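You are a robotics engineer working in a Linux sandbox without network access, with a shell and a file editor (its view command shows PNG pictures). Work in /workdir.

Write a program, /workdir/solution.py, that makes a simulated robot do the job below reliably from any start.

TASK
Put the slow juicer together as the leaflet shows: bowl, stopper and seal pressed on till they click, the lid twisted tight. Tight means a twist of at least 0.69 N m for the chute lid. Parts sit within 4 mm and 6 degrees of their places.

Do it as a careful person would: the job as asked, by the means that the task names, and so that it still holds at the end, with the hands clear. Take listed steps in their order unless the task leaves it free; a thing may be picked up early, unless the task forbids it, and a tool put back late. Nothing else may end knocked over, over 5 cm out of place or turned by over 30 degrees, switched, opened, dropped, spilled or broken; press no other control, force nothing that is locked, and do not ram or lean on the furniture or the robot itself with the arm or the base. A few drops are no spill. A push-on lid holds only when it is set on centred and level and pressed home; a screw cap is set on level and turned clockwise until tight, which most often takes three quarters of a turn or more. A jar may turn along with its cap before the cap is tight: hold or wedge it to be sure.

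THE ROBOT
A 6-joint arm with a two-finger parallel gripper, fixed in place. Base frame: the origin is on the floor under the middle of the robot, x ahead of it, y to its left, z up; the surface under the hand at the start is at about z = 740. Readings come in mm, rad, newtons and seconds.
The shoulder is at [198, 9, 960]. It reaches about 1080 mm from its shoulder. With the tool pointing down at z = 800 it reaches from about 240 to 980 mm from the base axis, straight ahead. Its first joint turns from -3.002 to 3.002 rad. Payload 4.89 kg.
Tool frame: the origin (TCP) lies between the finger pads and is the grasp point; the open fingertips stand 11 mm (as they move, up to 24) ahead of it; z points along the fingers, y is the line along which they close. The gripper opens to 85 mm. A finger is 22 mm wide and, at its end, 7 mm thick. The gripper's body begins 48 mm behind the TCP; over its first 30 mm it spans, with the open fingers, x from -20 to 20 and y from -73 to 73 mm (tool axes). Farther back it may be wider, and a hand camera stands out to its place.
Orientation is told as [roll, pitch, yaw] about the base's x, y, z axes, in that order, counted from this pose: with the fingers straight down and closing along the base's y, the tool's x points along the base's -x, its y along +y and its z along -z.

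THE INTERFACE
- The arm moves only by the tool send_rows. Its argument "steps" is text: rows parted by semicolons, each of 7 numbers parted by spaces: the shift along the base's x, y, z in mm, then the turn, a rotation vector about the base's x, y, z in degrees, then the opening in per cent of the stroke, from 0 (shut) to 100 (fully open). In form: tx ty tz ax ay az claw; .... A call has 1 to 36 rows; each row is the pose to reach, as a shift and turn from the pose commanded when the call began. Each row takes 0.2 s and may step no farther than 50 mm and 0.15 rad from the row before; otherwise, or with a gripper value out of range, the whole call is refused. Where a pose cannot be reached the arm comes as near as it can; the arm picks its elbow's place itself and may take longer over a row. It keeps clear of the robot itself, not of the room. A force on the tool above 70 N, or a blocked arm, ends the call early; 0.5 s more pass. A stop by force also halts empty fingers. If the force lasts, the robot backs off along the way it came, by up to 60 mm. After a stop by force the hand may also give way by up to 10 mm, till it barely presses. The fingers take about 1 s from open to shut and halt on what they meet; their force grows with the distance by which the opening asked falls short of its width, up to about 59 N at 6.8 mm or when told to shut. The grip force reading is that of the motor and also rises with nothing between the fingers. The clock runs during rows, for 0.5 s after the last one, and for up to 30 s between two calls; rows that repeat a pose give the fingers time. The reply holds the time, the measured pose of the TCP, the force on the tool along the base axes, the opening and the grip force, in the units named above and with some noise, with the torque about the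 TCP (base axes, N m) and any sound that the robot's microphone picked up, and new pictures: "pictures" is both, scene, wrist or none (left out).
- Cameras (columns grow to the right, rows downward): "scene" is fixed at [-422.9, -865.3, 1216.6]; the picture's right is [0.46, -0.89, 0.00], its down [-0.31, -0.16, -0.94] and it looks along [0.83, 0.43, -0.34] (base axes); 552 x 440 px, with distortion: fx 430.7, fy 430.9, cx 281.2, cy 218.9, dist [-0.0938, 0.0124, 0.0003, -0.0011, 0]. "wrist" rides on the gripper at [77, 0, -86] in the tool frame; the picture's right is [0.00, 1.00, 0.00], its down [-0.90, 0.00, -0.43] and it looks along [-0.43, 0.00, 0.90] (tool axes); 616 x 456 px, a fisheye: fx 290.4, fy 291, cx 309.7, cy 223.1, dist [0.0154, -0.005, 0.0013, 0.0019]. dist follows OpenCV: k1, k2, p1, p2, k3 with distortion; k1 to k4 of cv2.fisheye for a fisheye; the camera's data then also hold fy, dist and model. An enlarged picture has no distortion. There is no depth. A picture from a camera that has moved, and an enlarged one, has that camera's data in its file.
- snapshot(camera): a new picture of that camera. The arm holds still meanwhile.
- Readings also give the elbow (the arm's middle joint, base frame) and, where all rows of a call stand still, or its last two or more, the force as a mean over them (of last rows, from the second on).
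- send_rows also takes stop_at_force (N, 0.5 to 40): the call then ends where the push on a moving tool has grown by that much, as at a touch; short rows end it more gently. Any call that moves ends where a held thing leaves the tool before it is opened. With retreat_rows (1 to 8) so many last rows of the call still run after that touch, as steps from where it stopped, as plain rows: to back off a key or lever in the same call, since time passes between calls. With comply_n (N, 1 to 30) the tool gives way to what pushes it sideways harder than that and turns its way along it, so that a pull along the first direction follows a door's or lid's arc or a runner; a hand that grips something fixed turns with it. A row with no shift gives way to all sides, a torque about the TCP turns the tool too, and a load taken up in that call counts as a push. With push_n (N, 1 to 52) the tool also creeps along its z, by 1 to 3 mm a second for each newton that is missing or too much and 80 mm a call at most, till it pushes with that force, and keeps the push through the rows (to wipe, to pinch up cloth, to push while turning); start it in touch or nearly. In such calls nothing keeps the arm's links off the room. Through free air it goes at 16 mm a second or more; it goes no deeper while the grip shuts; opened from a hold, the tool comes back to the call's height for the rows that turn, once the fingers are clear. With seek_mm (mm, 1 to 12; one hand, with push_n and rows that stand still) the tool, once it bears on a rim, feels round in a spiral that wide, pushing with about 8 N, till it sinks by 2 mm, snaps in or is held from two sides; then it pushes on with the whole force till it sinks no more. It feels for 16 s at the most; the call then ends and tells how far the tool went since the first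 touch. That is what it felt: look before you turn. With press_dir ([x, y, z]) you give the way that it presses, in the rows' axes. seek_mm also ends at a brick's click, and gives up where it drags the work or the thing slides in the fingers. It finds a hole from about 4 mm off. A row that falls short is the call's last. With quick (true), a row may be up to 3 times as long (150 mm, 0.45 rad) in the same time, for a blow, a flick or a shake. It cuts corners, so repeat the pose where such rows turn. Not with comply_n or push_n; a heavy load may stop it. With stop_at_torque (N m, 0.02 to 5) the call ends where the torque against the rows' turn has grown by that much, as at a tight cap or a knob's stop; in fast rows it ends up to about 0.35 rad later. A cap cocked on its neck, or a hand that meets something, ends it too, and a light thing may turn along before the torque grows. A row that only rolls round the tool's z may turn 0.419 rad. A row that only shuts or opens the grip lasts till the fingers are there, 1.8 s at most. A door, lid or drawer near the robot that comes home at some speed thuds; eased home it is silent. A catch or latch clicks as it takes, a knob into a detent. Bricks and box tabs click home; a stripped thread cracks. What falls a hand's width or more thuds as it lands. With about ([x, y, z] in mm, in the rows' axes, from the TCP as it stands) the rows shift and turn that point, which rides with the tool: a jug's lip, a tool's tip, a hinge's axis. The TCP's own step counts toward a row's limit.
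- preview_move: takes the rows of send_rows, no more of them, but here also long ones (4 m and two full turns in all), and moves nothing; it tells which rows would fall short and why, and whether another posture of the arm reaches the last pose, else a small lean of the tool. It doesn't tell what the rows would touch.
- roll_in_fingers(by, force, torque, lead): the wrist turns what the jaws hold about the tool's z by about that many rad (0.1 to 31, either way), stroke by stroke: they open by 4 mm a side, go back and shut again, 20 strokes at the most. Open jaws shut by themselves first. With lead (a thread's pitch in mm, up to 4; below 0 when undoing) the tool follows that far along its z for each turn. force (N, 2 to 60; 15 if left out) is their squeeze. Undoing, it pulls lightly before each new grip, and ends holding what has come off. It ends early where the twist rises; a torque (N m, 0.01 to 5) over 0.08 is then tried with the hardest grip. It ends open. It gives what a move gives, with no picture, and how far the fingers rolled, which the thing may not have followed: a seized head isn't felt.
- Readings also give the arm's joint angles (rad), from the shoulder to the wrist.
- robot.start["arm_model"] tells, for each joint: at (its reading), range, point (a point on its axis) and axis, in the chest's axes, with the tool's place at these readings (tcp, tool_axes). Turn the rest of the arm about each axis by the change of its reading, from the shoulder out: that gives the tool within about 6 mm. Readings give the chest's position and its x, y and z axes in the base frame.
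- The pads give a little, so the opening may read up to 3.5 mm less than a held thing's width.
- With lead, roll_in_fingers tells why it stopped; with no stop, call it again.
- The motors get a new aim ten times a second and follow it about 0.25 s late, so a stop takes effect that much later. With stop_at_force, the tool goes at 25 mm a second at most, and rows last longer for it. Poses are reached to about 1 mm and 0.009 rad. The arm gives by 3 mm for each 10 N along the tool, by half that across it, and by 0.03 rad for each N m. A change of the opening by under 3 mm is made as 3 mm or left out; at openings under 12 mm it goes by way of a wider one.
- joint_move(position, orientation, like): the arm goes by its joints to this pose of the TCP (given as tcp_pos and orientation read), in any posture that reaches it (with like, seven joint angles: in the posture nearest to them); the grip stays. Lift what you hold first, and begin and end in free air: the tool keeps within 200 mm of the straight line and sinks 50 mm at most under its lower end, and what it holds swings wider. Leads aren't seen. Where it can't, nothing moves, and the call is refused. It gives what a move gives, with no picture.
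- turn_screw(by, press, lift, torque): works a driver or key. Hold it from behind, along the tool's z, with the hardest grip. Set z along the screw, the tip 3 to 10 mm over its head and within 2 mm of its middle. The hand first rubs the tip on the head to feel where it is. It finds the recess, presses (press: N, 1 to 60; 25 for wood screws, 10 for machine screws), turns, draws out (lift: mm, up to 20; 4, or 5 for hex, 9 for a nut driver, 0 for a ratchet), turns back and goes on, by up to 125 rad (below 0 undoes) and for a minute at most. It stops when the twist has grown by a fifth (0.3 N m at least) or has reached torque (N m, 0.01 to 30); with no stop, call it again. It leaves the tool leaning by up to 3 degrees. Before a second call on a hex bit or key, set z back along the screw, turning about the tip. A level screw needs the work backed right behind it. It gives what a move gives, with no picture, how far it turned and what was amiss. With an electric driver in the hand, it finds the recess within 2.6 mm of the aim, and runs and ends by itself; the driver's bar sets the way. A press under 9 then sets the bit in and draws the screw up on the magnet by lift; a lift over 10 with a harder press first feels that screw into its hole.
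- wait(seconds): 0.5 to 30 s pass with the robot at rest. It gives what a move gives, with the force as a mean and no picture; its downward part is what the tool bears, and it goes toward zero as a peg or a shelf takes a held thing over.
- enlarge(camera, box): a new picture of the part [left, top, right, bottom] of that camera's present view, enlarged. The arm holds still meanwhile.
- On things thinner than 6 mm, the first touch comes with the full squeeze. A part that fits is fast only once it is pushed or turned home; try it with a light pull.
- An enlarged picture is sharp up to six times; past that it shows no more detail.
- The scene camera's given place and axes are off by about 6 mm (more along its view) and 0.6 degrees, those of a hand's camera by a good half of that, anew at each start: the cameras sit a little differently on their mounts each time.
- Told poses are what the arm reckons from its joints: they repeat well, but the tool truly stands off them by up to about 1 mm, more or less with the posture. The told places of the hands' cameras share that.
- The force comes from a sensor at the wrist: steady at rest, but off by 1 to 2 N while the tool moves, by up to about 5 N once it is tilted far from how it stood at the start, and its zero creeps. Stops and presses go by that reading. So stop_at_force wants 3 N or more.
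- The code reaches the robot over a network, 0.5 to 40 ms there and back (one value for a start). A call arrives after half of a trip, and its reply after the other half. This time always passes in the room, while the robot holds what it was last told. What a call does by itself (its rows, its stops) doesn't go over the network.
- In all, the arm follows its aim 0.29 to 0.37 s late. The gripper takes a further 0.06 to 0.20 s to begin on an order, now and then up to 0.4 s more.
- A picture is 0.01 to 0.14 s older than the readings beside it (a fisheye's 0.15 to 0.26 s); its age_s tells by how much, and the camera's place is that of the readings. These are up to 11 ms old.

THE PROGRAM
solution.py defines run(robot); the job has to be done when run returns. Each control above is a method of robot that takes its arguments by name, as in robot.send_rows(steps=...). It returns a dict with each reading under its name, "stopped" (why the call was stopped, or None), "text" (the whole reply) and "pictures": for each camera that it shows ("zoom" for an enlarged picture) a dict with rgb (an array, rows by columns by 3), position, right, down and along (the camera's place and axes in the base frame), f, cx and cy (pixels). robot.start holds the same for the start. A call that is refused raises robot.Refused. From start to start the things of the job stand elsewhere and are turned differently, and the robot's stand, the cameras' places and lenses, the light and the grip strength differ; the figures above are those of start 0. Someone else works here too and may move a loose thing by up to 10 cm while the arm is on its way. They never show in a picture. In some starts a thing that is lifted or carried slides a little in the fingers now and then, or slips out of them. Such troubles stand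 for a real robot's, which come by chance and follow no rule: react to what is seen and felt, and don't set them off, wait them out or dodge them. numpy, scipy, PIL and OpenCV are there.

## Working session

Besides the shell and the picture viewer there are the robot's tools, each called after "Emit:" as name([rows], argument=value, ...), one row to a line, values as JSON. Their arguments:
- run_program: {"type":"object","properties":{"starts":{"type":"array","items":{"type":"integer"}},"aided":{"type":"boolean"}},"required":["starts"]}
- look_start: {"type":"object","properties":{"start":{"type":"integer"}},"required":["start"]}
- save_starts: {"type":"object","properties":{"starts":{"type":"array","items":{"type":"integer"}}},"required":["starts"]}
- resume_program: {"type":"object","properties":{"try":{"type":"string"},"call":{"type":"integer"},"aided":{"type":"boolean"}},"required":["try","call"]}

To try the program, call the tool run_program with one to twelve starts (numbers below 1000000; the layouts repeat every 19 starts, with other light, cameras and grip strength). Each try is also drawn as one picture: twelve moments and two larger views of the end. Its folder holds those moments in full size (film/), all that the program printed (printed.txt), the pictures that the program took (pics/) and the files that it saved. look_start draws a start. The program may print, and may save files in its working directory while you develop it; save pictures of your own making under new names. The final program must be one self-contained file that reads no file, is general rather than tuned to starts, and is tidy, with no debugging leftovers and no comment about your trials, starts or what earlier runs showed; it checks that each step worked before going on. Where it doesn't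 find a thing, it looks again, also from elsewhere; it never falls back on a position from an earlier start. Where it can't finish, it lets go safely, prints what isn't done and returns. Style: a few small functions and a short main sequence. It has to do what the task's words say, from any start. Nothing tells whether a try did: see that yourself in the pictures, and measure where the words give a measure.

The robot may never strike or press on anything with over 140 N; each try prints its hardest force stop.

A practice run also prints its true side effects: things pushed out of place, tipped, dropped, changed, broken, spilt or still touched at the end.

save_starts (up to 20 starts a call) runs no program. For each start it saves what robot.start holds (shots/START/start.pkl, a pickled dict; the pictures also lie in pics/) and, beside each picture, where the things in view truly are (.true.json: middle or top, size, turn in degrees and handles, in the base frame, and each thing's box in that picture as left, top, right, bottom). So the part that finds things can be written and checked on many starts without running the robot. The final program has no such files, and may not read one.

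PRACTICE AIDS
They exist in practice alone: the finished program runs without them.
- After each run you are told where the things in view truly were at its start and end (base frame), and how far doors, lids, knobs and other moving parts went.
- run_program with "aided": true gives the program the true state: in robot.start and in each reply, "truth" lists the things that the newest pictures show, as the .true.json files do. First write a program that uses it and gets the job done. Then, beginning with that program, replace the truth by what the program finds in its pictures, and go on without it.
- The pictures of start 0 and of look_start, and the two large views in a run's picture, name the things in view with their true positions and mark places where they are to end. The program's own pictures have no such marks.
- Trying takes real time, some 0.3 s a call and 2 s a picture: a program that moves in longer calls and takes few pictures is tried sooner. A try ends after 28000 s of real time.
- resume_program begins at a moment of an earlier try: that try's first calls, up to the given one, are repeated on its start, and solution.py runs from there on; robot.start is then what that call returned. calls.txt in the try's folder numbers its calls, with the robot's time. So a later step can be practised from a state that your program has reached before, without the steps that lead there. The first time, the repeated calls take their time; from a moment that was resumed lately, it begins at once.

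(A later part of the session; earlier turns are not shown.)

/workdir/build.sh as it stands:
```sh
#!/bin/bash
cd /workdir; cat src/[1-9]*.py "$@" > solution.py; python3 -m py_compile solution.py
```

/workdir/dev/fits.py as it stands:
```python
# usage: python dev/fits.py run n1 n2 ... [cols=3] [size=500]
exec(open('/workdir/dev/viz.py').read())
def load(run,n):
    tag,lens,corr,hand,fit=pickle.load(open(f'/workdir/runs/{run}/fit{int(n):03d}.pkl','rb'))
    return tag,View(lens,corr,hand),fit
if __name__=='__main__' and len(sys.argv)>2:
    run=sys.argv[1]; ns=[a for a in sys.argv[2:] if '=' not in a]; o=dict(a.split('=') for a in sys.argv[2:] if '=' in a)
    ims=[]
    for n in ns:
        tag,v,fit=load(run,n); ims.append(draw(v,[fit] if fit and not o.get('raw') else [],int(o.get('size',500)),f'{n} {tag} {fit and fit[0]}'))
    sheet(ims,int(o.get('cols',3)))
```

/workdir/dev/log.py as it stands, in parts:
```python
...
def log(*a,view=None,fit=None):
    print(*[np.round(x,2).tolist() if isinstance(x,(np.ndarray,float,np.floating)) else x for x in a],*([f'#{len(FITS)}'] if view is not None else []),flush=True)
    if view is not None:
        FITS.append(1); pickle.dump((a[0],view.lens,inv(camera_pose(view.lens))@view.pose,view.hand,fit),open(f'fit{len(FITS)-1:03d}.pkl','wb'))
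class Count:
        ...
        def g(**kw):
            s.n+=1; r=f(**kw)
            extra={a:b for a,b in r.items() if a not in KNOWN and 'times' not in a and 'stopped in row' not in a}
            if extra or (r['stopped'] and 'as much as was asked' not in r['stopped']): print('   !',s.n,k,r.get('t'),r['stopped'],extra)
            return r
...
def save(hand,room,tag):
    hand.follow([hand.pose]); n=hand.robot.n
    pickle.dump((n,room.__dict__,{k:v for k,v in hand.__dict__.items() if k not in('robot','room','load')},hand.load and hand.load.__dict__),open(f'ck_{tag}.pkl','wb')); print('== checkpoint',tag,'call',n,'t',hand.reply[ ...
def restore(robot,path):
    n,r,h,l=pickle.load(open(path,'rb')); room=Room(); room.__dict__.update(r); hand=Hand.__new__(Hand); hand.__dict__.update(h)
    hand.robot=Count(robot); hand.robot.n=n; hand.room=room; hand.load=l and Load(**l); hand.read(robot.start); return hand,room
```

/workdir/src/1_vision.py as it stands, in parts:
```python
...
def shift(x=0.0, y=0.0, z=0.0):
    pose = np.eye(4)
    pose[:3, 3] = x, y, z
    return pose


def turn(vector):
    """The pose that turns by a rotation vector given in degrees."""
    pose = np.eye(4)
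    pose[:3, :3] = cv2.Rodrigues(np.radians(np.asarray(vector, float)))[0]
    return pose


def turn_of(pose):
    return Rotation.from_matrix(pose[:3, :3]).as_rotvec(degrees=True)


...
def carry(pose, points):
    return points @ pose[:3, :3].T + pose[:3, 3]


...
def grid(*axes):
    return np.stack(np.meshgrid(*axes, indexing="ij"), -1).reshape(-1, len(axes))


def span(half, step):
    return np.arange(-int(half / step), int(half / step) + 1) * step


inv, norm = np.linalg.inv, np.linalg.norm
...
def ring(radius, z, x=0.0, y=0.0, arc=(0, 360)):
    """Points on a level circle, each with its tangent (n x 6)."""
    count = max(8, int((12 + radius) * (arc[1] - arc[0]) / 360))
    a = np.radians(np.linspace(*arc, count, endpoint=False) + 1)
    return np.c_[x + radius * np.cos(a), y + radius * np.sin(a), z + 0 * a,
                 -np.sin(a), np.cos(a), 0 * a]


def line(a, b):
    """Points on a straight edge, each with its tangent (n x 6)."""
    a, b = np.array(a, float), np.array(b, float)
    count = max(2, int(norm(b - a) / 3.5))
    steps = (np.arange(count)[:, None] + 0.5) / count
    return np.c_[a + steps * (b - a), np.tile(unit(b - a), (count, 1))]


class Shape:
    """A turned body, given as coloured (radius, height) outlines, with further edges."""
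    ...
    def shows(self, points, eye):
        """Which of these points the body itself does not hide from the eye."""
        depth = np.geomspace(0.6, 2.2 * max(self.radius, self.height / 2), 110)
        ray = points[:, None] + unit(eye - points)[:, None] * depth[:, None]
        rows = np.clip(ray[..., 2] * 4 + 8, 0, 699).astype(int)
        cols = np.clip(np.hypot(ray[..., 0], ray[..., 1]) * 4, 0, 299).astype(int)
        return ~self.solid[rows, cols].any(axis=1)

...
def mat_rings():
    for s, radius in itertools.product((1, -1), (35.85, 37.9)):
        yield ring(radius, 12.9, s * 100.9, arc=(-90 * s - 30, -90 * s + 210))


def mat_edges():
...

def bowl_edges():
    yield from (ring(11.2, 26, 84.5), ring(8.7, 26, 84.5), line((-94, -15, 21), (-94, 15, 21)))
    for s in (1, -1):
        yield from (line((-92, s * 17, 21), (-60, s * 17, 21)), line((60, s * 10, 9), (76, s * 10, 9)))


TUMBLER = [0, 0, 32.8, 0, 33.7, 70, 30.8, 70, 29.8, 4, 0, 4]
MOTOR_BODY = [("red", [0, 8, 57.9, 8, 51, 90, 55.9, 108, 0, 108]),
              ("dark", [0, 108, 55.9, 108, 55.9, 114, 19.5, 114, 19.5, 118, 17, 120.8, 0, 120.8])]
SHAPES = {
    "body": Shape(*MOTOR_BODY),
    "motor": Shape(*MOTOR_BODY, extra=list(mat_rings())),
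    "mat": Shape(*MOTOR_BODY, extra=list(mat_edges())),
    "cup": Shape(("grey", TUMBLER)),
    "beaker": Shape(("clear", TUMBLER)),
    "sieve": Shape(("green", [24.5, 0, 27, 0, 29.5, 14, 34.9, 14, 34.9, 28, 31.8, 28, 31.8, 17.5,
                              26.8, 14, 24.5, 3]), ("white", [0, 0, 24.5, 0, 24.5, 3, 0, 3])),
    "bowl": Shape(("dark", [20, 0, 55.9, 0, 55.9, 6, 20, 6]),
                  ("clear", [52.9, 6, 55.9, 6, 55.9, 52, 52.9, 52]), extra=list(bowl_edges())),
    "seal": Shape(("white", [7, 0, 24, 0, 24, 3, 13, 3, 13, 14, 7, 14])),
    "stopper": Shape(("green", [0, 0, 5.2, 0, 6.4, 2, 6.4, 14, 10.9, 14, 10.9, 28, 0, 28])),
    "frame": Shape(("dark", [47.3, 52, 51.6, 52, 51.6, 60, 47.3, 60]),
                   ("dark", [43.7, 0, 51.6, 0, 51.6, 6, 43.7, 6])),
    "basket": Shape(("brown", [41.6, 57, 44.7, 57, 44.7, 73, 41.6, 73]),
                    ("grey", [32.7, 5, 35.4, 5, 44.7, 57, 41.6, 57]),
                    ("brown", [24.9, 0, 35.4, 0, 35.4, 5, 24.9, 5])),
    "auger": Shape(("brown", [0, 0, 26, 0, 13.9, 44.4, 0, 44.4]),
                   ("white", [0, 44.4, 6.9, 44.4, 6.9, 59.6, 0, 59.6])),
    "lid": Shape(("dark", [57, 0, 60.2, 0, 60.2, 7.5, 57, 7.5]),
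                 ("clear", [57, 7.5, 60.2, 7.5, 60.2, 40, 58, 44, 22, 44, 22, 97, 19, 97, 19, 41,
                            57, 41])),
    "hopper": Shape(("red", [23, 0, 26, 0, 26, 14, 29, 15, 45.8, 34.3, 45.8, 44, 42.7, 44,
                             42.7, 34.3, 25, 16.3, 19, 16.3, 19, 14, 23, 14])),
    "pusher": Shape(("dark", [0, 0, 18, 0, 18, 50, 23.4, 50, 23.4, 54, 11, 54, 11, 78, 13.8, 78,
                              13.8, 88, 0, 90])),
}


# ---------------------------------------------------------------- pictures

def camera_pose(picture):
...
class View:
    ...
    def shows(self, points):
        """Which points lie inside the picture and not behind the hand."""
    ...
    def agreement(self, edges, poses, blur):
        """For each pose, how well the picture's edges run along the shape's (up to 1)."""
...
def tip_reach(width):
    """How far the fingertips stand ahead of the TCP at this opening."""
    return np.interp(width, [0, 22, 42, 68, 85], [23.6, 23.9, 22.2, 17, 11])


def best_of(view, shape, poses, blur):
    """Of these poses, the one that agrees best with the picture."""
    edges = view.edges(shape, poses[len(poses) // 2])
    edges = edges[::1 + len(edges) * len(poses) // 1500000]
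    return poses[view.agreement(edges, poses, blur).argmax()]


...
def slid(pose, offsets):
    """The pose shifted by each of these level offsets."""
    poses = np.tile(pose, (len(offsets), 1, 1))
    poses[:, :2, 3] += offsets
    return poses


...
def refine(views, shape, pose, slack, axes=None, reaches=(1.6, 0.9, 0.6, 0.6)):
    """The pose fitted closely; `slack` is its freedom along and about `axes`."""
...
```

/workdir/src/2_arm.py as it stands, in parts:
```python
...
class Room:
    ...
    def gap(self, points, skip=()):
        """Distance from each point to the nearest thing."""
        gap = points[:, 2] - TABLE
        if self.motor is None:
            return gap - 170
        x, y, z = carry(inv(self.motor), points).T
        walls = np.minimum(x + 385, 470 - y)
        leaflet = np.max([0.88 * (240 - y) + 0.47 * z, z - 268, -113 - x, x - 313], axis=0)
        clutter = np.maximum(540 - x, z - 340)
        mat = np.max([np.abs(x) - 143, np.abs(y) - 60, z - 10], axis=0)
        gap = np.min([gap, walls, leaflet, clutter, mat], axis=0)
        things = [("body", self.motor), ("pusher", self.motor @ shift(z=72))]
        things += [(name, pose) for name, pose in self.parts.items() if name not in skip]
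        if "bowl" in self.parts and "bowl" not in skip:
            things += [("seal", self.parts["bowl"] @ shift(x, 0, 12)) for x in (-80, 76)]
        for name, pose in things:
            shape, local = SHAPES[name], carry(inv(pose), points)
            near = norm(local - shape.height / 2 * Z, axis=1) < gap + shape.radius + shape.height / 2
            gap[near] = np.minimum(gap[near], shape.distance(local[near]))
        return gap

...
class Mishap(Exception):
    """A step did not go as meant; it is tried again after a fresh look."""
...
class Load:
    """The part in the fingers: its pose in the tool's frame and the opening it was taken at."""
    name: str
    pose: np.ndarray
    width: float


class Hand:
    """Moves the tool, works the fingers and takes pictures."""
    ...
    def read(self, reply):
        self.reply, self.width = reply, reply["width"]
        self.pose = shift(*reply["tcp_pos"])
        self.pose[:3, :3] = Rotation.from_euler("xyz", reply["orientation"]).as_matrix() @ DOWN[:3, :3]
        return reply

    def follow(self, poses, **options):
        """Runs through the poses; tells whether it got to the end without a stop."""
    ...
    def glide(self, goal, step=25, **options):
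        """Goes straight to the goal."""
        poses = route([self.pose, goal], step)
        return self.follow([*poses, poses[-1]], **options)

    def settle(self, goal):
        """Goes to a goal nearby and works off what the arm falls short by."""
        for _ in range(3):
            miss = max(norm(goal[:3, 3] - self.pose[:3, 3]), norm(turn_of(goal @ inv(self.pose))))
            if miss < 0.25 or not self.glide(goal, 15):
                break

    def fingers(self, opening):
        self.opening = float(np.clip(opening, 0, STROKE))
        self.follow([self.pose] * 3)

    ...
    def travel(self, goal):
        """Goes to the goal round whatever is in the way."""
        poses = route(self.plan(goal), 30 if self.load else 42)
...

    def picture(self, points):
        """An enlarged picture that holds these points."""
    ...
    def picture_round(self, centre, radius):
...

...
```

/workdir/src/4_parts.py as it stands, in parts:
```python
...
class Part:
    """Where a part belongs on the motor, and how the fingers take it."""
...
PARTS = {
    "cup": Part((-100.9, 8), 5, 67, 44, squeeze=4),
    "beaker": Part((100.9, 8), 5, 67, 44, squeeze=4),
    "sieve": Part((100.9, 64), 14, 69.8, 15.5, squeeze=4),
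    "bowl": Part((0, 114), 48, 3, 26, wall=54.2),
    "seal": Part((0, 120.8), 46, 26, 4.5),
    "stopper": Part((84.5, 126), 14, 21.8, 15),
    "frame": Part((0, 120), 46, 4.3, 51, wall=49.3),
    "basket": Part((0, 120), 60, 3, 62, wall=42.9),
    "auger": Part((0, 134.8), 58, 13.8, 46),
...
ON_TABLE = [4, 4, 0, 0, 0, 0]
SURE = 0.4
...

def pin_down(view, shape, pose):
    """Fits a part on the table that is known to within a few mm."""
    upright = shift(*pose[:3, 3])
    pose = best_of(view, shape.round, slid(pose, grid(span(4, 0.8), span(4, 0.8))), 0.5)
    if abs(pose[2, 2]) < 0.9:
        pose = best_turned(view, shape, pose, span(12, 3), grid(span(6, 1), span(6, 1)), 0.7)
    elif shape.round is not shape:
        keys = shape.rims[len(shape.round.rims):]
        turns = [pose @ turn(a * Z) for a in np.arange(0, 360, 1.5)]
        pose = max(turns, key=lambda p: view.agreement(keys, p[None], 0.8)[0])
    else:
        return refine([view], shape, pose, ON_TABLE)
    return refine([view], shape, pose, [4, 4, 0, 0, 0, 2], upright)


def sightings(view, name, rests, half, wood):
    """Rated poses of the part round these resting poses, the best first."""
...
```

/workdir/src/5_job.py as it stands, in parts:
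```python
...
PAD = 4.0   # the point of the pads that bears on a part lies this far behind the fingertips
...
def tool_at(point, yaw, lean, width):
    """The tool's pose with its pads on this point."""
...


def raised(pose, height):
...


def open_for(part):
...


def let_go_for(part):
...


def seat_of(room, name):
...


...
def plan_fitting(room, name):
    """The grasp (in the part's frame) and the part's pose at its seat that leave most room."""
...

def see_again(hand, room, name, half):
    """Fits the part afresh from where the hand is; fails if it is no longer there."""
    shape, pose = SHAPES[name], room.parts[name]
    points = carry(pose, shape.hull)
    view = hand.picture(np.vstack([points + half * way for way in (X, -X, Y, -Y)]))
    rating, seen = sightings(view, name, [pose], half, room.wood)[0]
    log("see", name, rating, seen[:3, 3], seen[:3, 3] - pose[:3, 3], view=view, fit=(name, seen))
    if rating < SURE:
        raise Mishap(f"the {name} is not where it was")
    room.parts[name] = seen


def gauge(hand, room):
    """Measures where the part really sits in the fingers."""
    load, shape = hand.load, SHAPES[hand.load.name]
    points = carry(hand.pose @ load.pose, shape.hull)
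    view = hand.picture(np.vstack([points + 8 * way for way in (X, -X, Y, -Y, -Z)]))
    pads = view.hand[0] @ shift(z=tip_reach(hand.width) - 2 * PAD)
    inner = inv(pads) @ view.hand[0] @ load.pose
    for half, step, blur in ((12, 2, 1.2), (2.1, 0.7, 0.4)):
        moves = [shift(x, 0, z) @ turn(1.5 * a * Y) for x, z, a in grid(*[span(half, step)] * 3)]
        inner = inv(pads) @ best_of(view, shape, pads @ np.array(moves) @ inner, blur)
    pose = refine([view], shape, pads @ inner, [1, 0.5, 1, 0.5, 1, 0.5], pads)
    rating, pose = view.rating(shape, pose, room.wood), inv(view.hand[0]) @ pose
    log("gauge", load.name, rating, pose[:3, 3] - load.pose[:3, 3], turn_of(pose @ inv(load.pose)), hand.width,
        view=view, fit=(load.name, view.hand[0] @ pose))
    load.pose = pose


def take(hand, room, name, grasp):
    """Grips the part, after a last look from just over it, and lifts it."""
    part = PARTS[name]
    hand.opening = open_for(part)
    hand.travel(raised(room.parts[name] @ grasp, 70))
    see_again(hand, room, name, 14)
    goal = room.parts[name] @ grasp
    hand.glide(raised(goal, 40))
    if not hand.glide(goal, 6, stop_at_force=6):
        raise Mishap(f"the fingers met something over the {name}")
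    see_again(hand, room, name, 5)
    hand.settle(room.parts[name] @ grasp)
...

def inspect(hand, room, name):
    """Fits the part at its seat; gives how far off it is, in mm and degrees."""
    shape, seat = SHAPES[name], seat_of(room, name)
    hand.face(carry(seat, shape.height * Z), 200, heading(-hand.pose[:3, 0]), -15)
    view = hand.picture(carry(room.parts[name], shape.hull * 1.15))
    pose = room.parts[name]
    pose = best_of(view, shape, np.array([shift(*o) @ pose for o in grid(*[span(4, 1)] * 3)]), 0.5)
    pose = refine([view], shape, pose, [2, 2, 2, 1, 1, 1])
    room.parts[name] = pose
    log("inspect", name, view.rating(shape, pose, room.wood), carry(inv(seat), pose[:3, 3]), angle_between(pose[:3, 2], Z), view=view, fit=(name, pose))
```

View /workdir/pics/g.png

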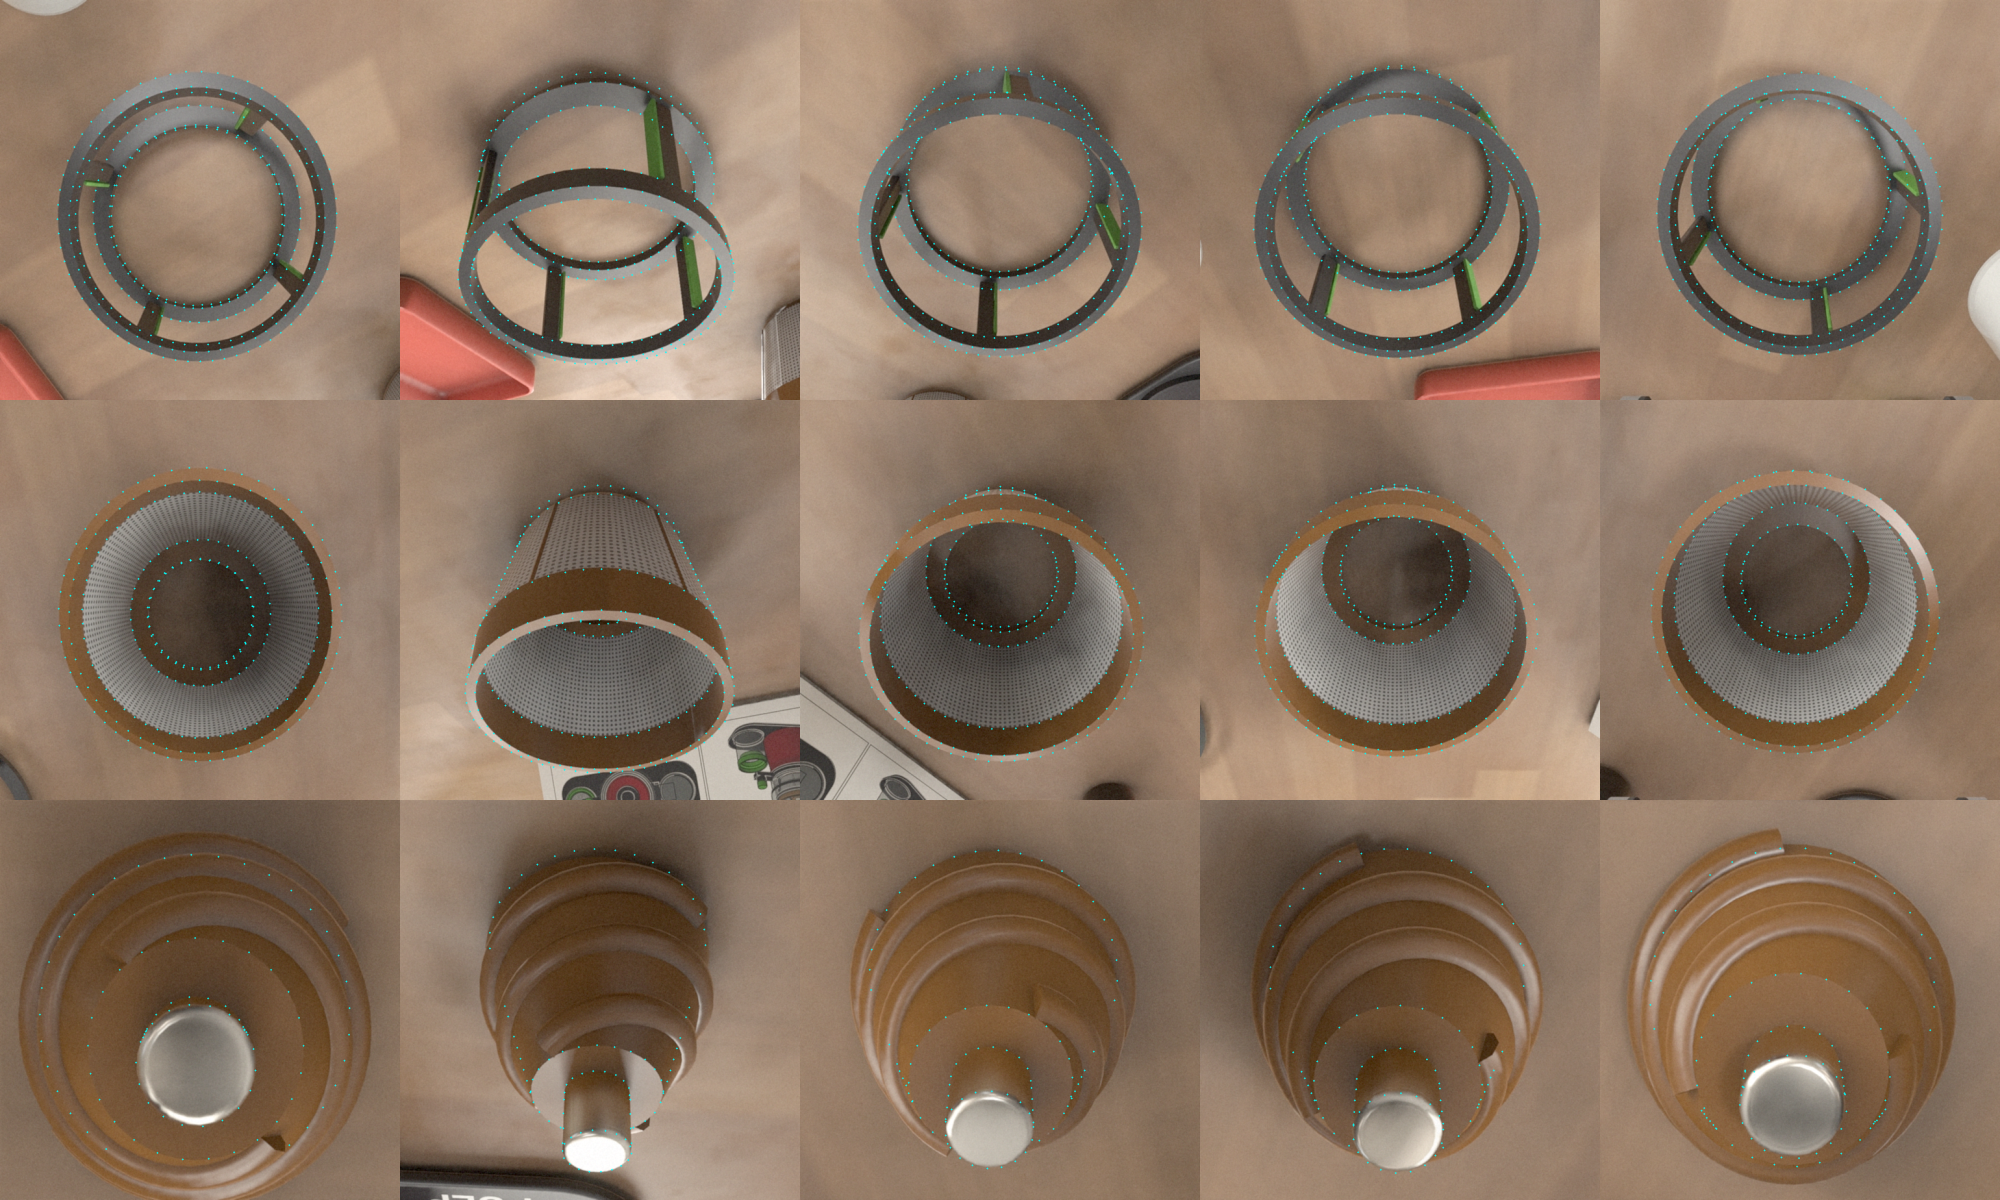

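```bash
cd /workdir && cat > dev/e4.py <<'EOF'
def run(robot):
    hand,room=restore(robot,'/workdir/runs/013_start2/ck_survey.pkl')
    base=tool_at(carry(room.motor,np.array([0,0,260.])),-120,0,30)
    hand.travel(base); P=hand.pose.copy(); q0=np.array(hand.reply['joint angles'])
    def step(row,n):
        print(row)
        for k in range(n):
            hand.read(hand.robot.send_rows(steps=f'{row} 100; {row} 100'))
            print('  ',np.round(hand.pose[:3,3]-P[:3,3],1),np.round(turn_of(hand.pose@inv(P)),2),np.round(1000*(np.array(hand.reply['joint angles'])-q0)).astype(int))
    step('0.25 0 0 0 0 0',8); step('0 0.25 0 0 0 0',8); step('0 0 -3 0 0 0',8); step('0 0 0 0.15 0 0',6)
EOF
./build.sh dev/log.py dev/e4.py
```

```text
(no output)
```

Emit:
resume_program(try="013_start2", call=28)

```text
start 2: the program ran to its end; ended at 108 s after 31 calls; force stops 0; side effects: none; picture: runs/017_start2/film.png
truly, at the start (base frame, mm): juice beaker middle [171.0, -641.0, 775.0], turned 93.0 degrees; pulp cup middle [539.0, -252.0, 775.0], turned -158.0 degrees; froth sieve middle [266.0, -562.0, 754.0], turned -54.0 degrees; wiper frame middle [268.0, -738.0, 770.0], turned -13.0 degrees; strainer basket middle [437.0, -795.0, 776.0], turned -38.0 degrees; auger middle [476.0, -358.0, 770.0], turned -97.0 degrees; hopper middle [659.0, -614.0, 762.0], turned 95.0 degrees; pusher middle [580.0, -710.0, 785.0], turned 63.0 degrees; juicer bowl middle [703.0, -339.0, 766.0], turned -59.0 degrees; spout stopper middle [317.0, -442.0, 754.0], turned 47.0 degrees; shaft seal middle [393.0, -411.0, 747.0], turned -3.0 degrees; chute lid middle [891.0, -522.0, 789.0], turned -10.0 degrees; juicer motor middle [502.0, -544.0, 821.0], turned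 -135.0 degrees
truly, at the end (base frame, mm): juice beaker middle [171.0, -641.0, 775.0], turned 93.0 degrees; pulp cup middle [539.0, -252.0, 775.0], turned -158.0 degrees; froth sieve middle [266.0, -562.0, 754.0], turned -54.0 degrees; wiper frame middle [268.0, -738.0, 770.0], turned -13.0 degrees; strainer basket middle [437.0, -795.0, 776.0], turned -38.0 degrees; auger middle [476.0, -358.0, 770.0], turned -97.0 degrees; hopper middle [659.0, -614.0, 762.0], turned 95.0 degrees; pusher middle [580.0, -710.0, 785.0], turned 63.0 degrees; juicer bowl middle [703.0, -339.0, 766.0], turned -59.0 degrees; spout stopper middle [317.0, -442.0, 754.0], turned 47.0 degrees; shaft seal middle [393.0, -411.0, 747.0], turned -3.0 degrees; chute lid middle [891.0, -522.0, 789.0], turned -10.0 degrees; juicer motor middle [502.0, -544.0, 821.0], turned -135.0 degrees; leaflet middle [671.0, -855.0, 873.0], turned -135.0 degrees
0.25 0 0 0 0 0
   [0.  0.1 0.2] [ 0. -0. -0.] [ 0 -2  0  0  0  0  0]
   [0.  0.  0.1] [ 0. -0. -0.] [0 0 0 0 0 0 0]
   [0.  0.1 0.1] [ 0. -0. -0.] [0 0 0 0 0 0 0]
   [0.  0.  0.1] [ 0. -0. -0.] [0 0 0 0 0 0 0]
   [0.  0.  0.1] [ 0. -0. -0.] [0 0 0 0 0 0 0]
   [1.  0.6 0.2] [ 0. -0. -0.] [ 2  0  0 -2  0  0  2]
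   [1.  0.5 0.2] [ 0. -0. -0.] [ 2  0  0 -2  0  0  2]
   [ 1.4 -0.4  0.2] [ 0. -0. -0.] [ 2  2  0 -6 -2  0  2]
0 0.25 0 0 0 0
   [ 1.4 -0.4  0.3] [ 0. -0. -0.] [ 2  2  0 -6 -2  0  2]
   [0.9 0.5 0.3] [ 0. -0. -0.] [ 2  0  0 -2  0  0  2]
   [0.9 0.5 0.2] [ 0. -0. -0.] [ 2  0  0 -2  0  0  2]
   [0.9 0.5 0.3] [ 0. -0. -0.] [ 2  0  0 -2  0  0  2]
   [0.9 0.5 0.3] [ 0. -0. -0.] [ 2  0  0 -2  0  0  2]
   [1.8 1.  0.2] [ 0. -0. -0.] [ 3  0  0 -2  0  0  4]
   [1.4 1.7 0.4] [ 0. -0. -0.] [ 3 -2  0  1  2  0  4]
   [1.4 1.6 0.2] [ 0. -0. -0.] [ 3 -2  0  1  2  0  4]
0 0 -3 0 0 0
   [ 1.5  1.8 -3. ] [ 0. -0. -0.] [3 0 0 7 9 0 4]
   [ 1.5  1.6 -6. ] [ 0. -0. -0.] [ 3  2  0 12 16  0  4]
   [ 1.5  1.8 -9. ] [ 0. -0. -0.] [ 3  4  0 19 23  0  4]
   [  1.7   1.8 -11.9] [ 0. -0. -0.] [ 3  4  0 24 30  0  4]
   [  1.5   1.7 -15.3] [ 0. -0. -0.] [ 3  5  0 29 37  0  4]
   [  1.5   1.8 -18.4] [ 0. -0. -0.] [ 3  7  0 35 45  0  4]
   [  1.5   1.7 -21.5] [ 0. -0. -0.] [ 3  9  0 40 52  0  4]
   [  1.4   1.6 -23.4] [ 0. -0. -0.] [ 3 11  0 43 56  0  4]
0 0 0 0.15 0 0
   [  1.4   1.6 -23.3] [ 0. -0. -0.] [ 3 11  0 43 56  0  4]
   [  1.4   1.6 -23.4] [ 0. -0. -0.] [ 3 11  0 43 56  0  4]
   [  1.4   1.6 -23.4] [ 0. -0. -0.] [ 3 11  0 43 56  0  4]
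   [  1.5   1.4 -23.9] [0.45 0.2  0.  ] [ 3 16  0 35 44  0  2]
   [  1.8   1.5 -24.1] [0.45 0.2  0.  ] [ 3 16  0 35 44  0  2]
   [  1.8   1.5 -24.1] [0.45 0.2  0.  ] [ 3 16  0 35 44  0  2]
```

```bash
cd /workdir
python - <<'EOF'
import re
p='/workdir/src/1_vision.py'; s=open(p).read()
a=s.index('def bowl_edges():'); b=s.index('# ---------------------------------------------------------------- pictures')
s=s[:a]+'''def bowl_edges():
    yield from (ring(11.45, 25.3, 84.7), ring(8.55, 25.3, 84.7), line((-96.3, -14, 16.3), (-96.3, 14, 16.3)))
    for s in (1, -1):
        yield line((-94, s * 16.45, 16.3), (-58, s * 16.45, 16.3))
        yield line((58, s * 10.85, 8.6), (76, s * 10.85, 8.6))


TUMBLER = [0, 0, 32.7, 0, 32.8, 4.3, 33.75, 70, 30.7, 70, 29.7, 4.5, 0, 4.5]
MOTOR_BODY = [("red", [0, 8, 57.9, 8, 51, 90, 55.9, 108, 0, 108]),
              ("dark", [0, 108, 55.9, 108, 55.9, 114, 19.5, 114, 19.5, 118, 17, 120.8, 0, 120.8])]
SHAPES = {
    "body": Shape(*MOTOR_BODY),
    "motor": Shape(*MOTOR_BODY, extra=list(mat_rings())),
    "mat": Shape(*MOTOR_BODY, extra=list(mat_edges())),
    "cup": Shape(("grey", [0, 0, 32.6, 0, 33.75, 70, 30.7, 70, 29.7, 4.5, 0, 4.5])),
    "beaker": Shape(("clear", TUMBLER)),
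    "sieve": Shape(("green", [24.5, 0, 26.9, 0, 29.5, 14, 34.8, 14, 34.8, 28, 31.75, 28, 31.75, 18,
                              26.8, 14, 24.5, 3]), ("white", [0, 0, 24.5, 0, 24.5, 3, 0, 3])),
    "bowl": Shape(("dark", [20.1, 0, 55.9, 0, 55.9, 6, 20.1, 6]),
                  ("clear", [52.9, 6, 55.9, 6, 55.3, 51.1, 53.7, 51.1]), extra=list(bowl_edges())),
    "seal": Shape(("white", [7.1, 0, 23.85, 0, 23.85, 3, 12.95, 3, 12.95, 13.9, 7.1, 13.9])),
    "stopper": Shape(("green", [0, 0, 5, 0, 6.5, 2.3, 6.5, 14, 10.93, 14, 10.93, 26.5, 9.4, 28, 0, 28])),
    "frame": Shape(("dark", [47.1, 52, 51.4, 52, 51.4, 59.8, 47.1, 59.8]),
                   ("dark", [43.6, 0, 51.4, 0, 51.4, 6, 43.6, 6])),
    "basket": Shape(("brown", [41.5, 56.3, 44.6, 56.3, 44.6, 73, 41.5, 73]),
                    ("grey", [32.7, 5.5, 35.5, 5.5, 44.6, 56.3, 41.5, 56.3]),
                    ("brown", [24.5, 0, 34.6, 0, 35.5, 5.5, 24.5, 5.5])),
    "auger": Shape(("brown", [0, 0, 26.4, 0, 13.9, 44.4, 0, 44.4]),
                   ("brown", [0, 44.4, 6.9, 44.4, 6.7, 59.3, 0, 59.3])),
    "lid": Shape(("dark", [56.8, 0, 60.2, 0, 60.2, 7.4, 56.8, 7.4]),
                 ("clear", [56.8, 7.4, 60.2, 7.4, 60, 40, 57.9, 44, 22, 44, 22, 96, 18.9, 97, 18.9, 40,
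                            56.8, 40])),
    "hopper": Shape(("red", [23, 0, 26, 0, 26, 14, 29, 15, 45.65, 34.1, 45.65, 44, 42.55, 44,
                             42.55, 34.3, 24.85, 16.2, 19.2, 16.2, 19.2, 14, 23, 14])),
    "pusher": Shape(("dark", [0, 0, 17.7, 0, 17.7, 50, 23.35, 50, 23.35, 53.8, 10.95, 53.8, 10.95, 77,
                              13.85, 79.6, 13.8, 87.5, 0, 90])),
}


'''+s[b:]
s=s.replace('TUMBLER = [0, 0, 32.7, 0, 32.8, 4.3, 33.75, 70, 30.7, 70, 29.7, 4.5, 0, 4.5]\n','').replace('("clear", TUMBLER)','("clear", [0, 0, 32.7, 0, 32.8, 4.3, 33.75, 70, 30.7, 70, 29.7, 4.5, 0, 4.5])')
open(p,'w').write(s)

p='/workdir/src/2_arm.py'; s=open(p).read()
a=s.index('    def settle(self, goal):'); b=s.index('    def fingers(self')
s=s[:a]+'''    def settle(self, goal, point=np.zeros(3)):
        """Goes to a goal nearby and works off what this point of the tool falls short by."""
        self.glide(goal, 15)
        for leeway in np.arange(0.45, 0.9, 0.08):
            miss = carry(goal, point) - carry(self.pose, point)
            if norm(miss[:2]) < leeway:
                break
            self.follow([shift(*0.8 * miss) @ self.pose] * 2)

    def rise(self, height, step=15, **options):
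        """Goes straight up, or down, from where the tool is."""
        return self.glide(shift(z=height) @ self.pose, step, **options)

'''+s[b:]
s=s.replace('''        gap = np.min([gap, walls, leaflet, clutter, mat], axis=0)''','''        fork = np.max([np.abs(x + 58) - 9, np.abs(y) - 24, np.abs(z - 117) - 10], axis=0)
        gap = np.min([gap, walls, leaflet, clutter, mat, fork], axis=0)''')
open(p,'w').write(s)

p='/workdir/src/4_parts.py'; s=open(p).read()
a=s.index('        keys = shape.rims[len'); b=s.index('    else:\n        return refine([view], shape, pose, ON_TABLE)')
s=s[:a]+'''        pose = max((pose @ turn(a * Z) for a in np.arange(0, 360, 1.5)), key=lambda p: keyed(view, shape, p))
'''+s[b:]
s=s.replace('''def pin_down(''','''def keyed(view, shape, pose):
    """How much of the edges that tell a shape's turn is seen at this pose (up to 1)."""
    keys = shape.rims[len(shape.round.rims):]
    seen = keys[view.shows(carry(pose, keys[:, :3])) & shape.shows(keys[:, :3], carry(inv(pose), view.pose[:3, 3]))]
    return view.agreement(seen, pose[None], 0.6)[0] * len(seen) / len(keys)


def pin_down(''')
s=s.replace('"frame": Part((0, 120), 46, 4.3, 51, wall=49.3)','"frame": Part((0, 120), 46, 4.3, 52.5, wall=49.25)').replace('"stopper": Part((84.5, 126)','"stopper": Part((84.7, 125.3)').replace('(100.9, 64)','(100.9, 64.5)').replace('100.9, 8)','100.9, 8.5)').replace('wall=42.9','wall=43.05').replace('wall=54.2','wall=54.4')
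open(p,'w').write(s)

p='/workdir/src/5_job.py'; s=open(p).read()
a=s.index('def see_again('); b=s.index('def inspect(')
s=s[:a]+'''def see_again(hand, room, name, half):
    """Fits the part afresh from where the hand is; fails if it is no longer there."""
    shape, pose = SHAPES[name], room.parts[name]
    points = carry(pose, shape.hull)
    view = hand.picture(np.vstack([points + half * way for way in (X, -X, Y, -Y)]))
    rating, seen = sightings(view, name, [pose], half, room.wood)[0]
    log("see", name, rating, seen[:3, 3] - pose[:3, 3], norm(turn_of(seen @ inv(pose))), view=view, fit=(name, seen))
    if rating < SURE or norm(turn_of(seen @ inv(pose))) > half:
        raise Mishap(f"the {name} is not where it was")
    room.parts[name] = seen


def gauge(hand, room, resting=False):
    """Measures where the part really sits in the fingers."""
    load, shape = hand.load, SHAPES[hand.load.name]
    points = carry(hand.pose @ load.pose, shape.hull)
    view = hand.picture(np.vstack([points + 8 * way for way in (X, -X, Y, -Y, -Z)]))
    tool = view.hand[0]
    pads = tool @ shift(z=tip_reach(hand.width) - 2 * PAD)
    starts = [tool @ load.pose]
    if not resting:
        moves = [shift(x, 0, z) @ turn(2 * a * Y) for x, z, a in grid(span(9, 1.5), span(15, 1.5), span(9, 1))]
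        starts.append(best_of(view, shape, pads @ np.array(moves) @ inv(pads) @ starts[0], 0.8))
    fits = [refine([view], shape, pose, [1, 1, 1, 0.5, 1, 0.5], pads, (2.2, 1.5, 0.9, 0.6)) for pose in starts]
    pose = max(fits, key=lambda fit: view.rating(shape, fit, room.wood) + 0.04 * (fit is fits[0]))
    rating, before = view.rating(shape, pose, room.wood), load.pose
    if resting:
        load.bias = inv(pose) @ refine([view], shape, pose, [2, 2, 0, 0.1, 0.1, 0.5], shift(*pose[:3, 3]))
    load.pose = inv(tool) @ pose @ load.bias
    log("gauge", load.name, rating, load.pose[:3, 3] - before[:3, 3], turn_of(load.pose @ inv(before)), hand.width,
        view=view, fit=(load.name, pose))


def take(hand, room, name, grasp):
    """Grips the part, after a last look from just over it, and lifts it."""
    part = PARTS[name]
    hand.opening = open_for(part)
    hand.travel(raised(room.parts[name] @ grasp, 70))
    see_again(hand, room, name, 14)
    hand.settle(raised(room.parts[name] @ grasp, 45))
    if not hand.rise(-45, 6, stop_at_force=6):
        raise Mishap(f"the fingers met something over the {name}")
    see_again(hand, room, name, 5)
    hand.settle(room.parts[name] @ grasp)
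    hand.fingers(part.width - part.squeeze)
    log("grip", name, hand.width, hand.reply["finger_force"], hand.reply["contact_force"])
    hand.load = Load(name, inv(hand.pose) @ room.parts.pop(name), hand.width)
    gauge(hand, room, resting=True)
    hand.rise(70)


def release(hand, room):
    """Opens the fingers where the part now rests and draws them off upward."""
    load, hand.load = hand.load, None
    room.parts[load.name] = hand.pose @ load.pose
    hand.fingers(let_go_for(PARTS[load.name]))
    hand.rise(55)


def lower(hand, room, target, sink, aside=np.eye(4)):
    """Brings the held part over its target and down till it touches; gives the height left."""
    hand.travel(aside @ raised(target @ inv(hand.load.pose), sink + 15))
    gauge(hand, room)
    goal = target @ inv(hand.load.pose)
    hand.settle(raised(goal, sink + 6), hand.load.pose[:3, 3])
    hand.rise(-sink - 12, 4, stop_at_force=5)
    log("lowered", carry(inv(target), (hand.pose @ hand.load.pose)[:3, 3]), hand.reply["contact_force"], bool(hand.reply["stopped"]))
    return hand.pose[2, 3] - goal[2, 3]


'''+s[b:]
s=s.replace('''load.bias = inv(pose) @ refine([view], shape, pose, [2, 2, 0, 0.1, 0.1, 0.5], shift(*pose[:3, 3]))''','''level = slid(starts[0], [pose[:2, 3] - starts[0][:2, 3]])[0]
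        load.bias = inv(pose) @ refine([view], shape, level, [2, 2, 0, 0.1, 0.1, 0.5])''')
open(p,'w').write(s)
p='/workdir/src/2_arm.py'; s=open(p).read()
s=s.replace('''    width: float

''','''    width: float
    bias: np.ndarray = None

''',1)
open(p,'w').write(s)
EOF
cat > dev/e3.py <<'EOF'
def where(hand,seat):
    P=inv(seat)@hand.pose@hand.load.pose
    return P[:3,3],turn_of(P)
def run(robot):
    hand,room=restore(robot,'/workdir/runs/013_start2/ck_survey.pkl')
    for name in ['cup','beaker','sieve','bowl']:
        grasp,seat=plan_fitting(room,name)
        take(hand,room,name,grasp)
        lower(hand,room,seat,PARTS[name].sink,shift(*-14*room.motor[:3,0]) if name=='cup' else np.eye(4))
        if name=='bowl':
            save(hand,room,'bowl_down')
            for f in (10,20,30,40,50):
                hand.follow([hand.pose]*5,push_n=f); log('push',f,*where(hand,seat),hand.reply['contact_force'],hand.reply['ft_torque'])
            hand.follow([hand.pose]*5,push_n=2)
        release(hand,room); inspect(hand,room,name); save(hand,room,name)
EOF
./build.sh dev/log.py dev/e3.py
```

```text
(no output)
```

Emit:
resume_program(try="013_start2", call=28)

```text
start 2: the program ran to its end; ended at 225 s after 89 calls; force stops 0; side effects: none; picture: runs/018_start2/film.png
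truly, at the start (base frame, mm): juice beaker middle [171.0, -641.0, 775.0], turned 93.0 degrees; pulp cup middle [539.0, -252.0, 775.0], turned -158.0 degrees; froth sieve middle [266.0, -562.0, 754.0], turned -54.0 degrees; wiper frame middle [268.0, -738.0, 770.0], turned -13.0 degrees; strainer basket middle [437.0, -795.0, 776.0], turned -38.0 degrees; auger middle [476.0, -358.0, 770.0], turned -97.0 degrees; hopper middle [659.0, -614.0, 762.0], turned 95.0 degrees; pusher middle [580.0, -710.0, 785.0], turned 63.0 degrees; juicer bowl middle [703.0, -339.0, 766.0], turned -59.0 degrees; spout stopper middle [317.0, -442.0, 754.0], turned 47.0 degrees; shaft seal middle [393.0, -411.0, 747.0], turned -3.0 degrees; chute lid middle [891.0, -522.0, 789.0], turned -10.0 degrees; juicer motor middle [502.0, -544.0, 821.0], turned -135.0 degrees
truly, at the end (base frame, mm): juice beaker middle [431.0, -616.0, 784.0], turned -147.0 degrees; pulp cup middle [572.0, -474.0, 784.0], turned 112.0 degrees; froth sieve middle [430.0, -618.0, 819.0], turned -69.0 degrees; wiper frame middle [268.0, -738.0, 770.0], turned -13.0 degrees; strainer basket middle [437.0, -795.0, 776.0], turned -38.0 degrees; auger middle [476.0, -358.0, 770.0], turned -97.0 degrees; hopper middle [659.0, -614.0, 762.0], turned 95.0 degrees; pusher middle [580.0, -710.0, 785.0], turned 63.0 degrees; juicer bowl middle [502.0, -545.0, 882.0], turned -135.0 degrees; spout stopper middle [317.0, -442.0, 754.0], turned 47.0 degrees; shaft seal middle [393.0, -411.0, 747.0], turned -3.0 degrees; chute lid middle [891.0, -522.0, 789.0], turned -10.0 degrees; juicer motor middle [502.0, -544.0, 821.0], turned -135.0 degrees; leaflet middle [671.0, -855.0, 873.0], turned -135.0 degrees
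plan cup 12.2 [-0.0, -0.0, -45.11] [-0.0, 0.0, -135.11]
see cup 0.76 [0.09, -0.01, 0.0] 0.0 #0
see cup 0.7 [-0.39, 0.34, 0.0] 0.0 #1
grip cup 67.2 21.5 [0.6, -0.7, 2.6]
gauge cup 0.7 [0.41, -0.36, 0.0] [0.04, 0.14, -0.0] 67.2 #2
gauge cup 0.74 [0.02, -0.02, -0.07] [-0.01, -0.02, 0.0] 67.2 #3
lowered [0.69, 0.08, 0.66] [1.1, -1.4, 1.1] True
inspect cup 0.81 [2.01, -0.31, 0.93] 0.13 #4
== checkpoint cup call 48 t 106.0
plan beaker 2.54 [-0.0, 0.0, -90.11] [0.0, -0.0, 29.89]
see beaker 0.66 [0.06, 0.27, 0.0] 0.0 #5
see beaker 0.64 [0.12, 0.59, 0.0] 0.0 #6
grip beaker 66.5 16.5 [0.3, -0.7, 0.3]
gauge beaker 0.68 [0.52, -0.33, -0.0] [0.04, -0.06, -0.0] 66.5 #7
gauge beaker 0.67 [0.13, 0.02, -0.09] [-0.01, 0.06, -0.0] 66.5 #8
lowered [0.3, -0.27, 0.79] [0.5, -0.5, 0.3] True
inspect beaker 0.77 [-0.07, -0.24, 0.82] 0.03 #9
== checkpoint beaker call 69 t 142.6
plan sieve 13.08 [-0.0, 0.0, -90.11] [-0.0, 0.0, -105.11]
see sieve 0.89 [0.46, 0.62, 0.0] 0.0 #10
see sieve 0.8 [-0.36, 0.49, 0.0] 0.0 #11
grip sieve 70.0 21.1 [1.2, -0.7, 0.7]
gauge sieve 0.82 [0.81, -0.42, 0.0] [0.02, 0.16, -0.0] 70.0 #12
gauge sieve 0.79 [-0.01, 0.01, -0.02] [-0.06, 0.0, -0.0] 70.0 #13
lowered [0.34, 0.16, 0.72] [0.4, -0.1, -0.4] True
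inspect sieve 0.88 [1.85, 0.89, 0.5] 0.3 #14
== checkpoint sieve call 87 t 172.2
plan bowl 5.99 [-0.0, -0.0, -43.75] [-0.0, 0.0, -120.11]
see bowl 0.72 [-0.43, 0.11, 0.0] 0.06 #15
see bowl 0.73 [-0.33, 0.4, 0.0] 0.12 #16
grip bowl 4.1 52.4 [0.6, -0.6, 0.2]
gauge bowl 0.71 [-0.03, -1.12, 0.0] [0.07, 0.15, 0.3] 4.1 #17
gauge bowl 0.59 [0.04, -0.2, 2.81] [0.37, -0.13, 0.01] 3.6 #18
lowered [0.68, 0.79, 5.56] [0.9, -0.5, -0.7] True
== checkpoint bowl_down call 106 t 208.4
push 10 [0.45, 0.64, 5.52] [0.66, 0.5, -0.26] [-1.1, 2.5, 8.1] [0.03, -0.3, -0.22]
push 20 [0.22, 0.44, 5.21] [1.12, 0.79, -0.38] [-3.3, 5.7, 17.1] [0.1, -0.52, -0.26]
push 30 [0.61, 0.17, 4.11] [1.04, 1.07, -0.38] [-5.1, 6.9, 28.2] [0.22, -0.75, -0.26]
push 40 [0.64, 0.32, 4.12] [1.21, 0.88, -0.38] [-8.0, 8.8, 37.6] [0.12, -0.66, -0.25]
push 50 [0.74, 0.12, 3.82] [1.38, 0.68, -0.38] [-10.0, 13.6, 49.2] [0.06, -0.57, -0.27]
inspect bowl 0.71 [0.05, 0.44, 2.31] 0.05 #19
== checkpoint bowl call 117 t 225.2
```

```bash
cd /workdir && cat > dev/e3.py <<'EOF'
def run(robot):
    hand,room=restore(robot,'/workdir/runs/018_start2/ck_bowl.pkl')
    seat=seat_of(room,'bowl'); hand.opening=43
    goal=tool_at(carry(seat,(6+PAD)*Z),-120,0,43)
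    hand.travel(raised(goal,60)); hand.settle(raised(goal,55))
    hand.rise(-60,5,stop_at_force=5); log('touch',hand.pose[2,3]-goal[2,3],hand.width)
    v=hand.picture_round(hand.pose[:3,3],90); log('v',view=v)
    for f in (5,10,15,20,25,30,35,40,45,50):
        hand.follow([hand.pose]*5,push_n=f); log('push',f,hand.pose[2,3]-goal[2,3],hand.reply['contact_force'],hand.reply['ft_torque'])
    print(hand.reply['text'])
    hand.rise(70); inspect(hand,room,'bowl'); save(hand,room,'bowl')
EOF
./build.sh dev/log.py dev/e3.py
```

```text
(no output)
```

Emit:
resume_program(try="018_start2", call=117)

```text
start 2: the program ran to its end; ended at 255 s after 19 calls; force stops 0; side effects: none; picture: runs/019_start2/film.png
truly, at the start (base frame, mm): juice beaker middle [171.0, -641.0, 775.0], turned 93.0 degrees; pulp cup middle [539.0, -252.0, 775.0], turned -158.0 degrees; froth sieve middle [266.0, -562.0, 754.0], turned -54.0 degrees; wiper frame middle [268.0, -738.0, 770.0], turned -13.0 degrees; strainer basket middle [437.0, -795.0, 776.0], turned -38.0 degrees; auger middle [476.0, -358.0, 770.0], turned -97.0 degrees; hopper middle [659.0, -614.0, 762.0], turned 95.0 degrees; pusher middle [580.0, -710.0, 785.0], turned 63.0 degrees; juicer bowl middle [703.0, -339.0, 766.0], turned -59.0 degrees; spout stopper middle [317.0, -442.0, 754.0], turned 47.0 degrees; shaft seal middle [393.0, -411.0, 747.0], turned -3.0 degrees; chute lid middle [891.0, -522.0, 789.0], turned -10.0 degrees; juicer motor middle [502.0, -544.0, 821.0], turned -135.0 degrees
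truly, at the end (base frame, mm): juice beaker middle [430.0, -617.0, 784.0], turned -146.0 degrees; pulp cup middle [572.0, -474.0, 784.0], turned 117.0 degrees; froth sieve middle [429.0, -617.0, 819.0], turned -73.0 degrees; wiper frame middle [268.0, -738.0, 770.0], turned -13.0 degrees; strainer basket middle [437.0, -795.0, 776.0], turned -38.0 degrees; auger middle [476.0, -358.0, 770.0], turned -97.0 degrees; hopper middle [659.0, -614.0, 762.0], turned 95.0 degrees; pusher middle [580.0, -710.0, 785.0], turned 63.0 degrees; juicer bowl middle [501.0, -545.0, 881.0], turned -134.0 degrees; spout stopper middle [317.0, -442.0, 754.0], turned 47.0 degrees; shaft seal middle [393.0, -411.0, 747.0], turned -3.0 degrees; chute lid middle [891.0, -522.0, 789.0], turned -10.0 degrees; juicer motor middle [502.0, -545.0, 821.0], turned -135.0 degrees; leaflet middle [671.0, -855.0, 873.0], turned -135.0 degrees
touch 3.2 42.8
v #0
push 5 3.2 [1.6, -1.2, 4.3] [0.09, 0.25, 0.0]
push 10 3.1 [1.0, 1.2, 10.1] [0.11, 0.29, 0.0]
push 15 3.0 [1.3, 0.1, 14.0] [0.16, 0.33, 0.0]
push 20 2.9 [0.8, 1.2, 19.9] [0.23, 0.34, 0.01]
push 25 2.9 [0.4, 2.2, 24.5] [0.26, 0.37, 0.0]
push 30 2.8 [-0.1, 3.0, 30.0] [0.28, 0.39, 0.01]
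push 35 2.9 [-0.1, 3.7, 36.0] [0.46, 0.48, -0.08]
   ! 130 send_rows 246.4 None {'heard': 'snap'}
push 40 2.2 [-0.1, 8.9, 40.3] [0.42, 0.39, -0.02]
   ! 131 send_rows 248.8 stopped in row 5: the held thing left the tool; the commanded pose is now the measured one {}
push 45 2.1 [-0.9, 1.2, 2.4] [-0.03, 0.1, 0.0]
push 50 1.5 [-11.8, 15.8, 49.3] [-0.45, -0.2, -0.07]
t: 251.0
tcp_pos: [502.6, -546.9, 883.5]
orientation: [0.0, -0.002, -2.09]
contact_force: [-11.8, 15.8, 49.3]
mean force: [-4.02, 7.12, 38.19]
ft_torque: [-0.45, -0.2, -0.07]
width: 44.4
finger_force: 4.1
joint angles: [-1.08, 0.614, 0.0, 1.44, 2.054, 1.573, 1.009]
elbow: [181.0, -213.1, 1306.9]
joints allow a turn about the tool's z of: [1.92, -4.014]
chest position: [-0.7, 0.9, 959.9]
chest axes: [[1.0, 0.0, 0.001], [0.0, 1.0, -0.0011], [-0.001, 0.0011, 1.0]]
   ! 133 send_rows 252.1 stopped in row 4: the held thing left the tool; the commanded pose is now the measured one {}
inspect bowl 0.72 [0.13, 0.15, 1.17] 0.1 #1
== checkpoint bowl call 136 t 255.1
```

```bash
cd /workdir && python dev/fits.py 019_start2 0 1 size=600 cols=2; ls runs/019_start2/film
```

```text
00_51s.png
01_78s.png
02_94s.png
03_106s.png
04_119s.png
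05_138s.png
06_149s.png
07_168s.png
08_190s.png
09_212s.png
10_238s.png
11_255s.png
```

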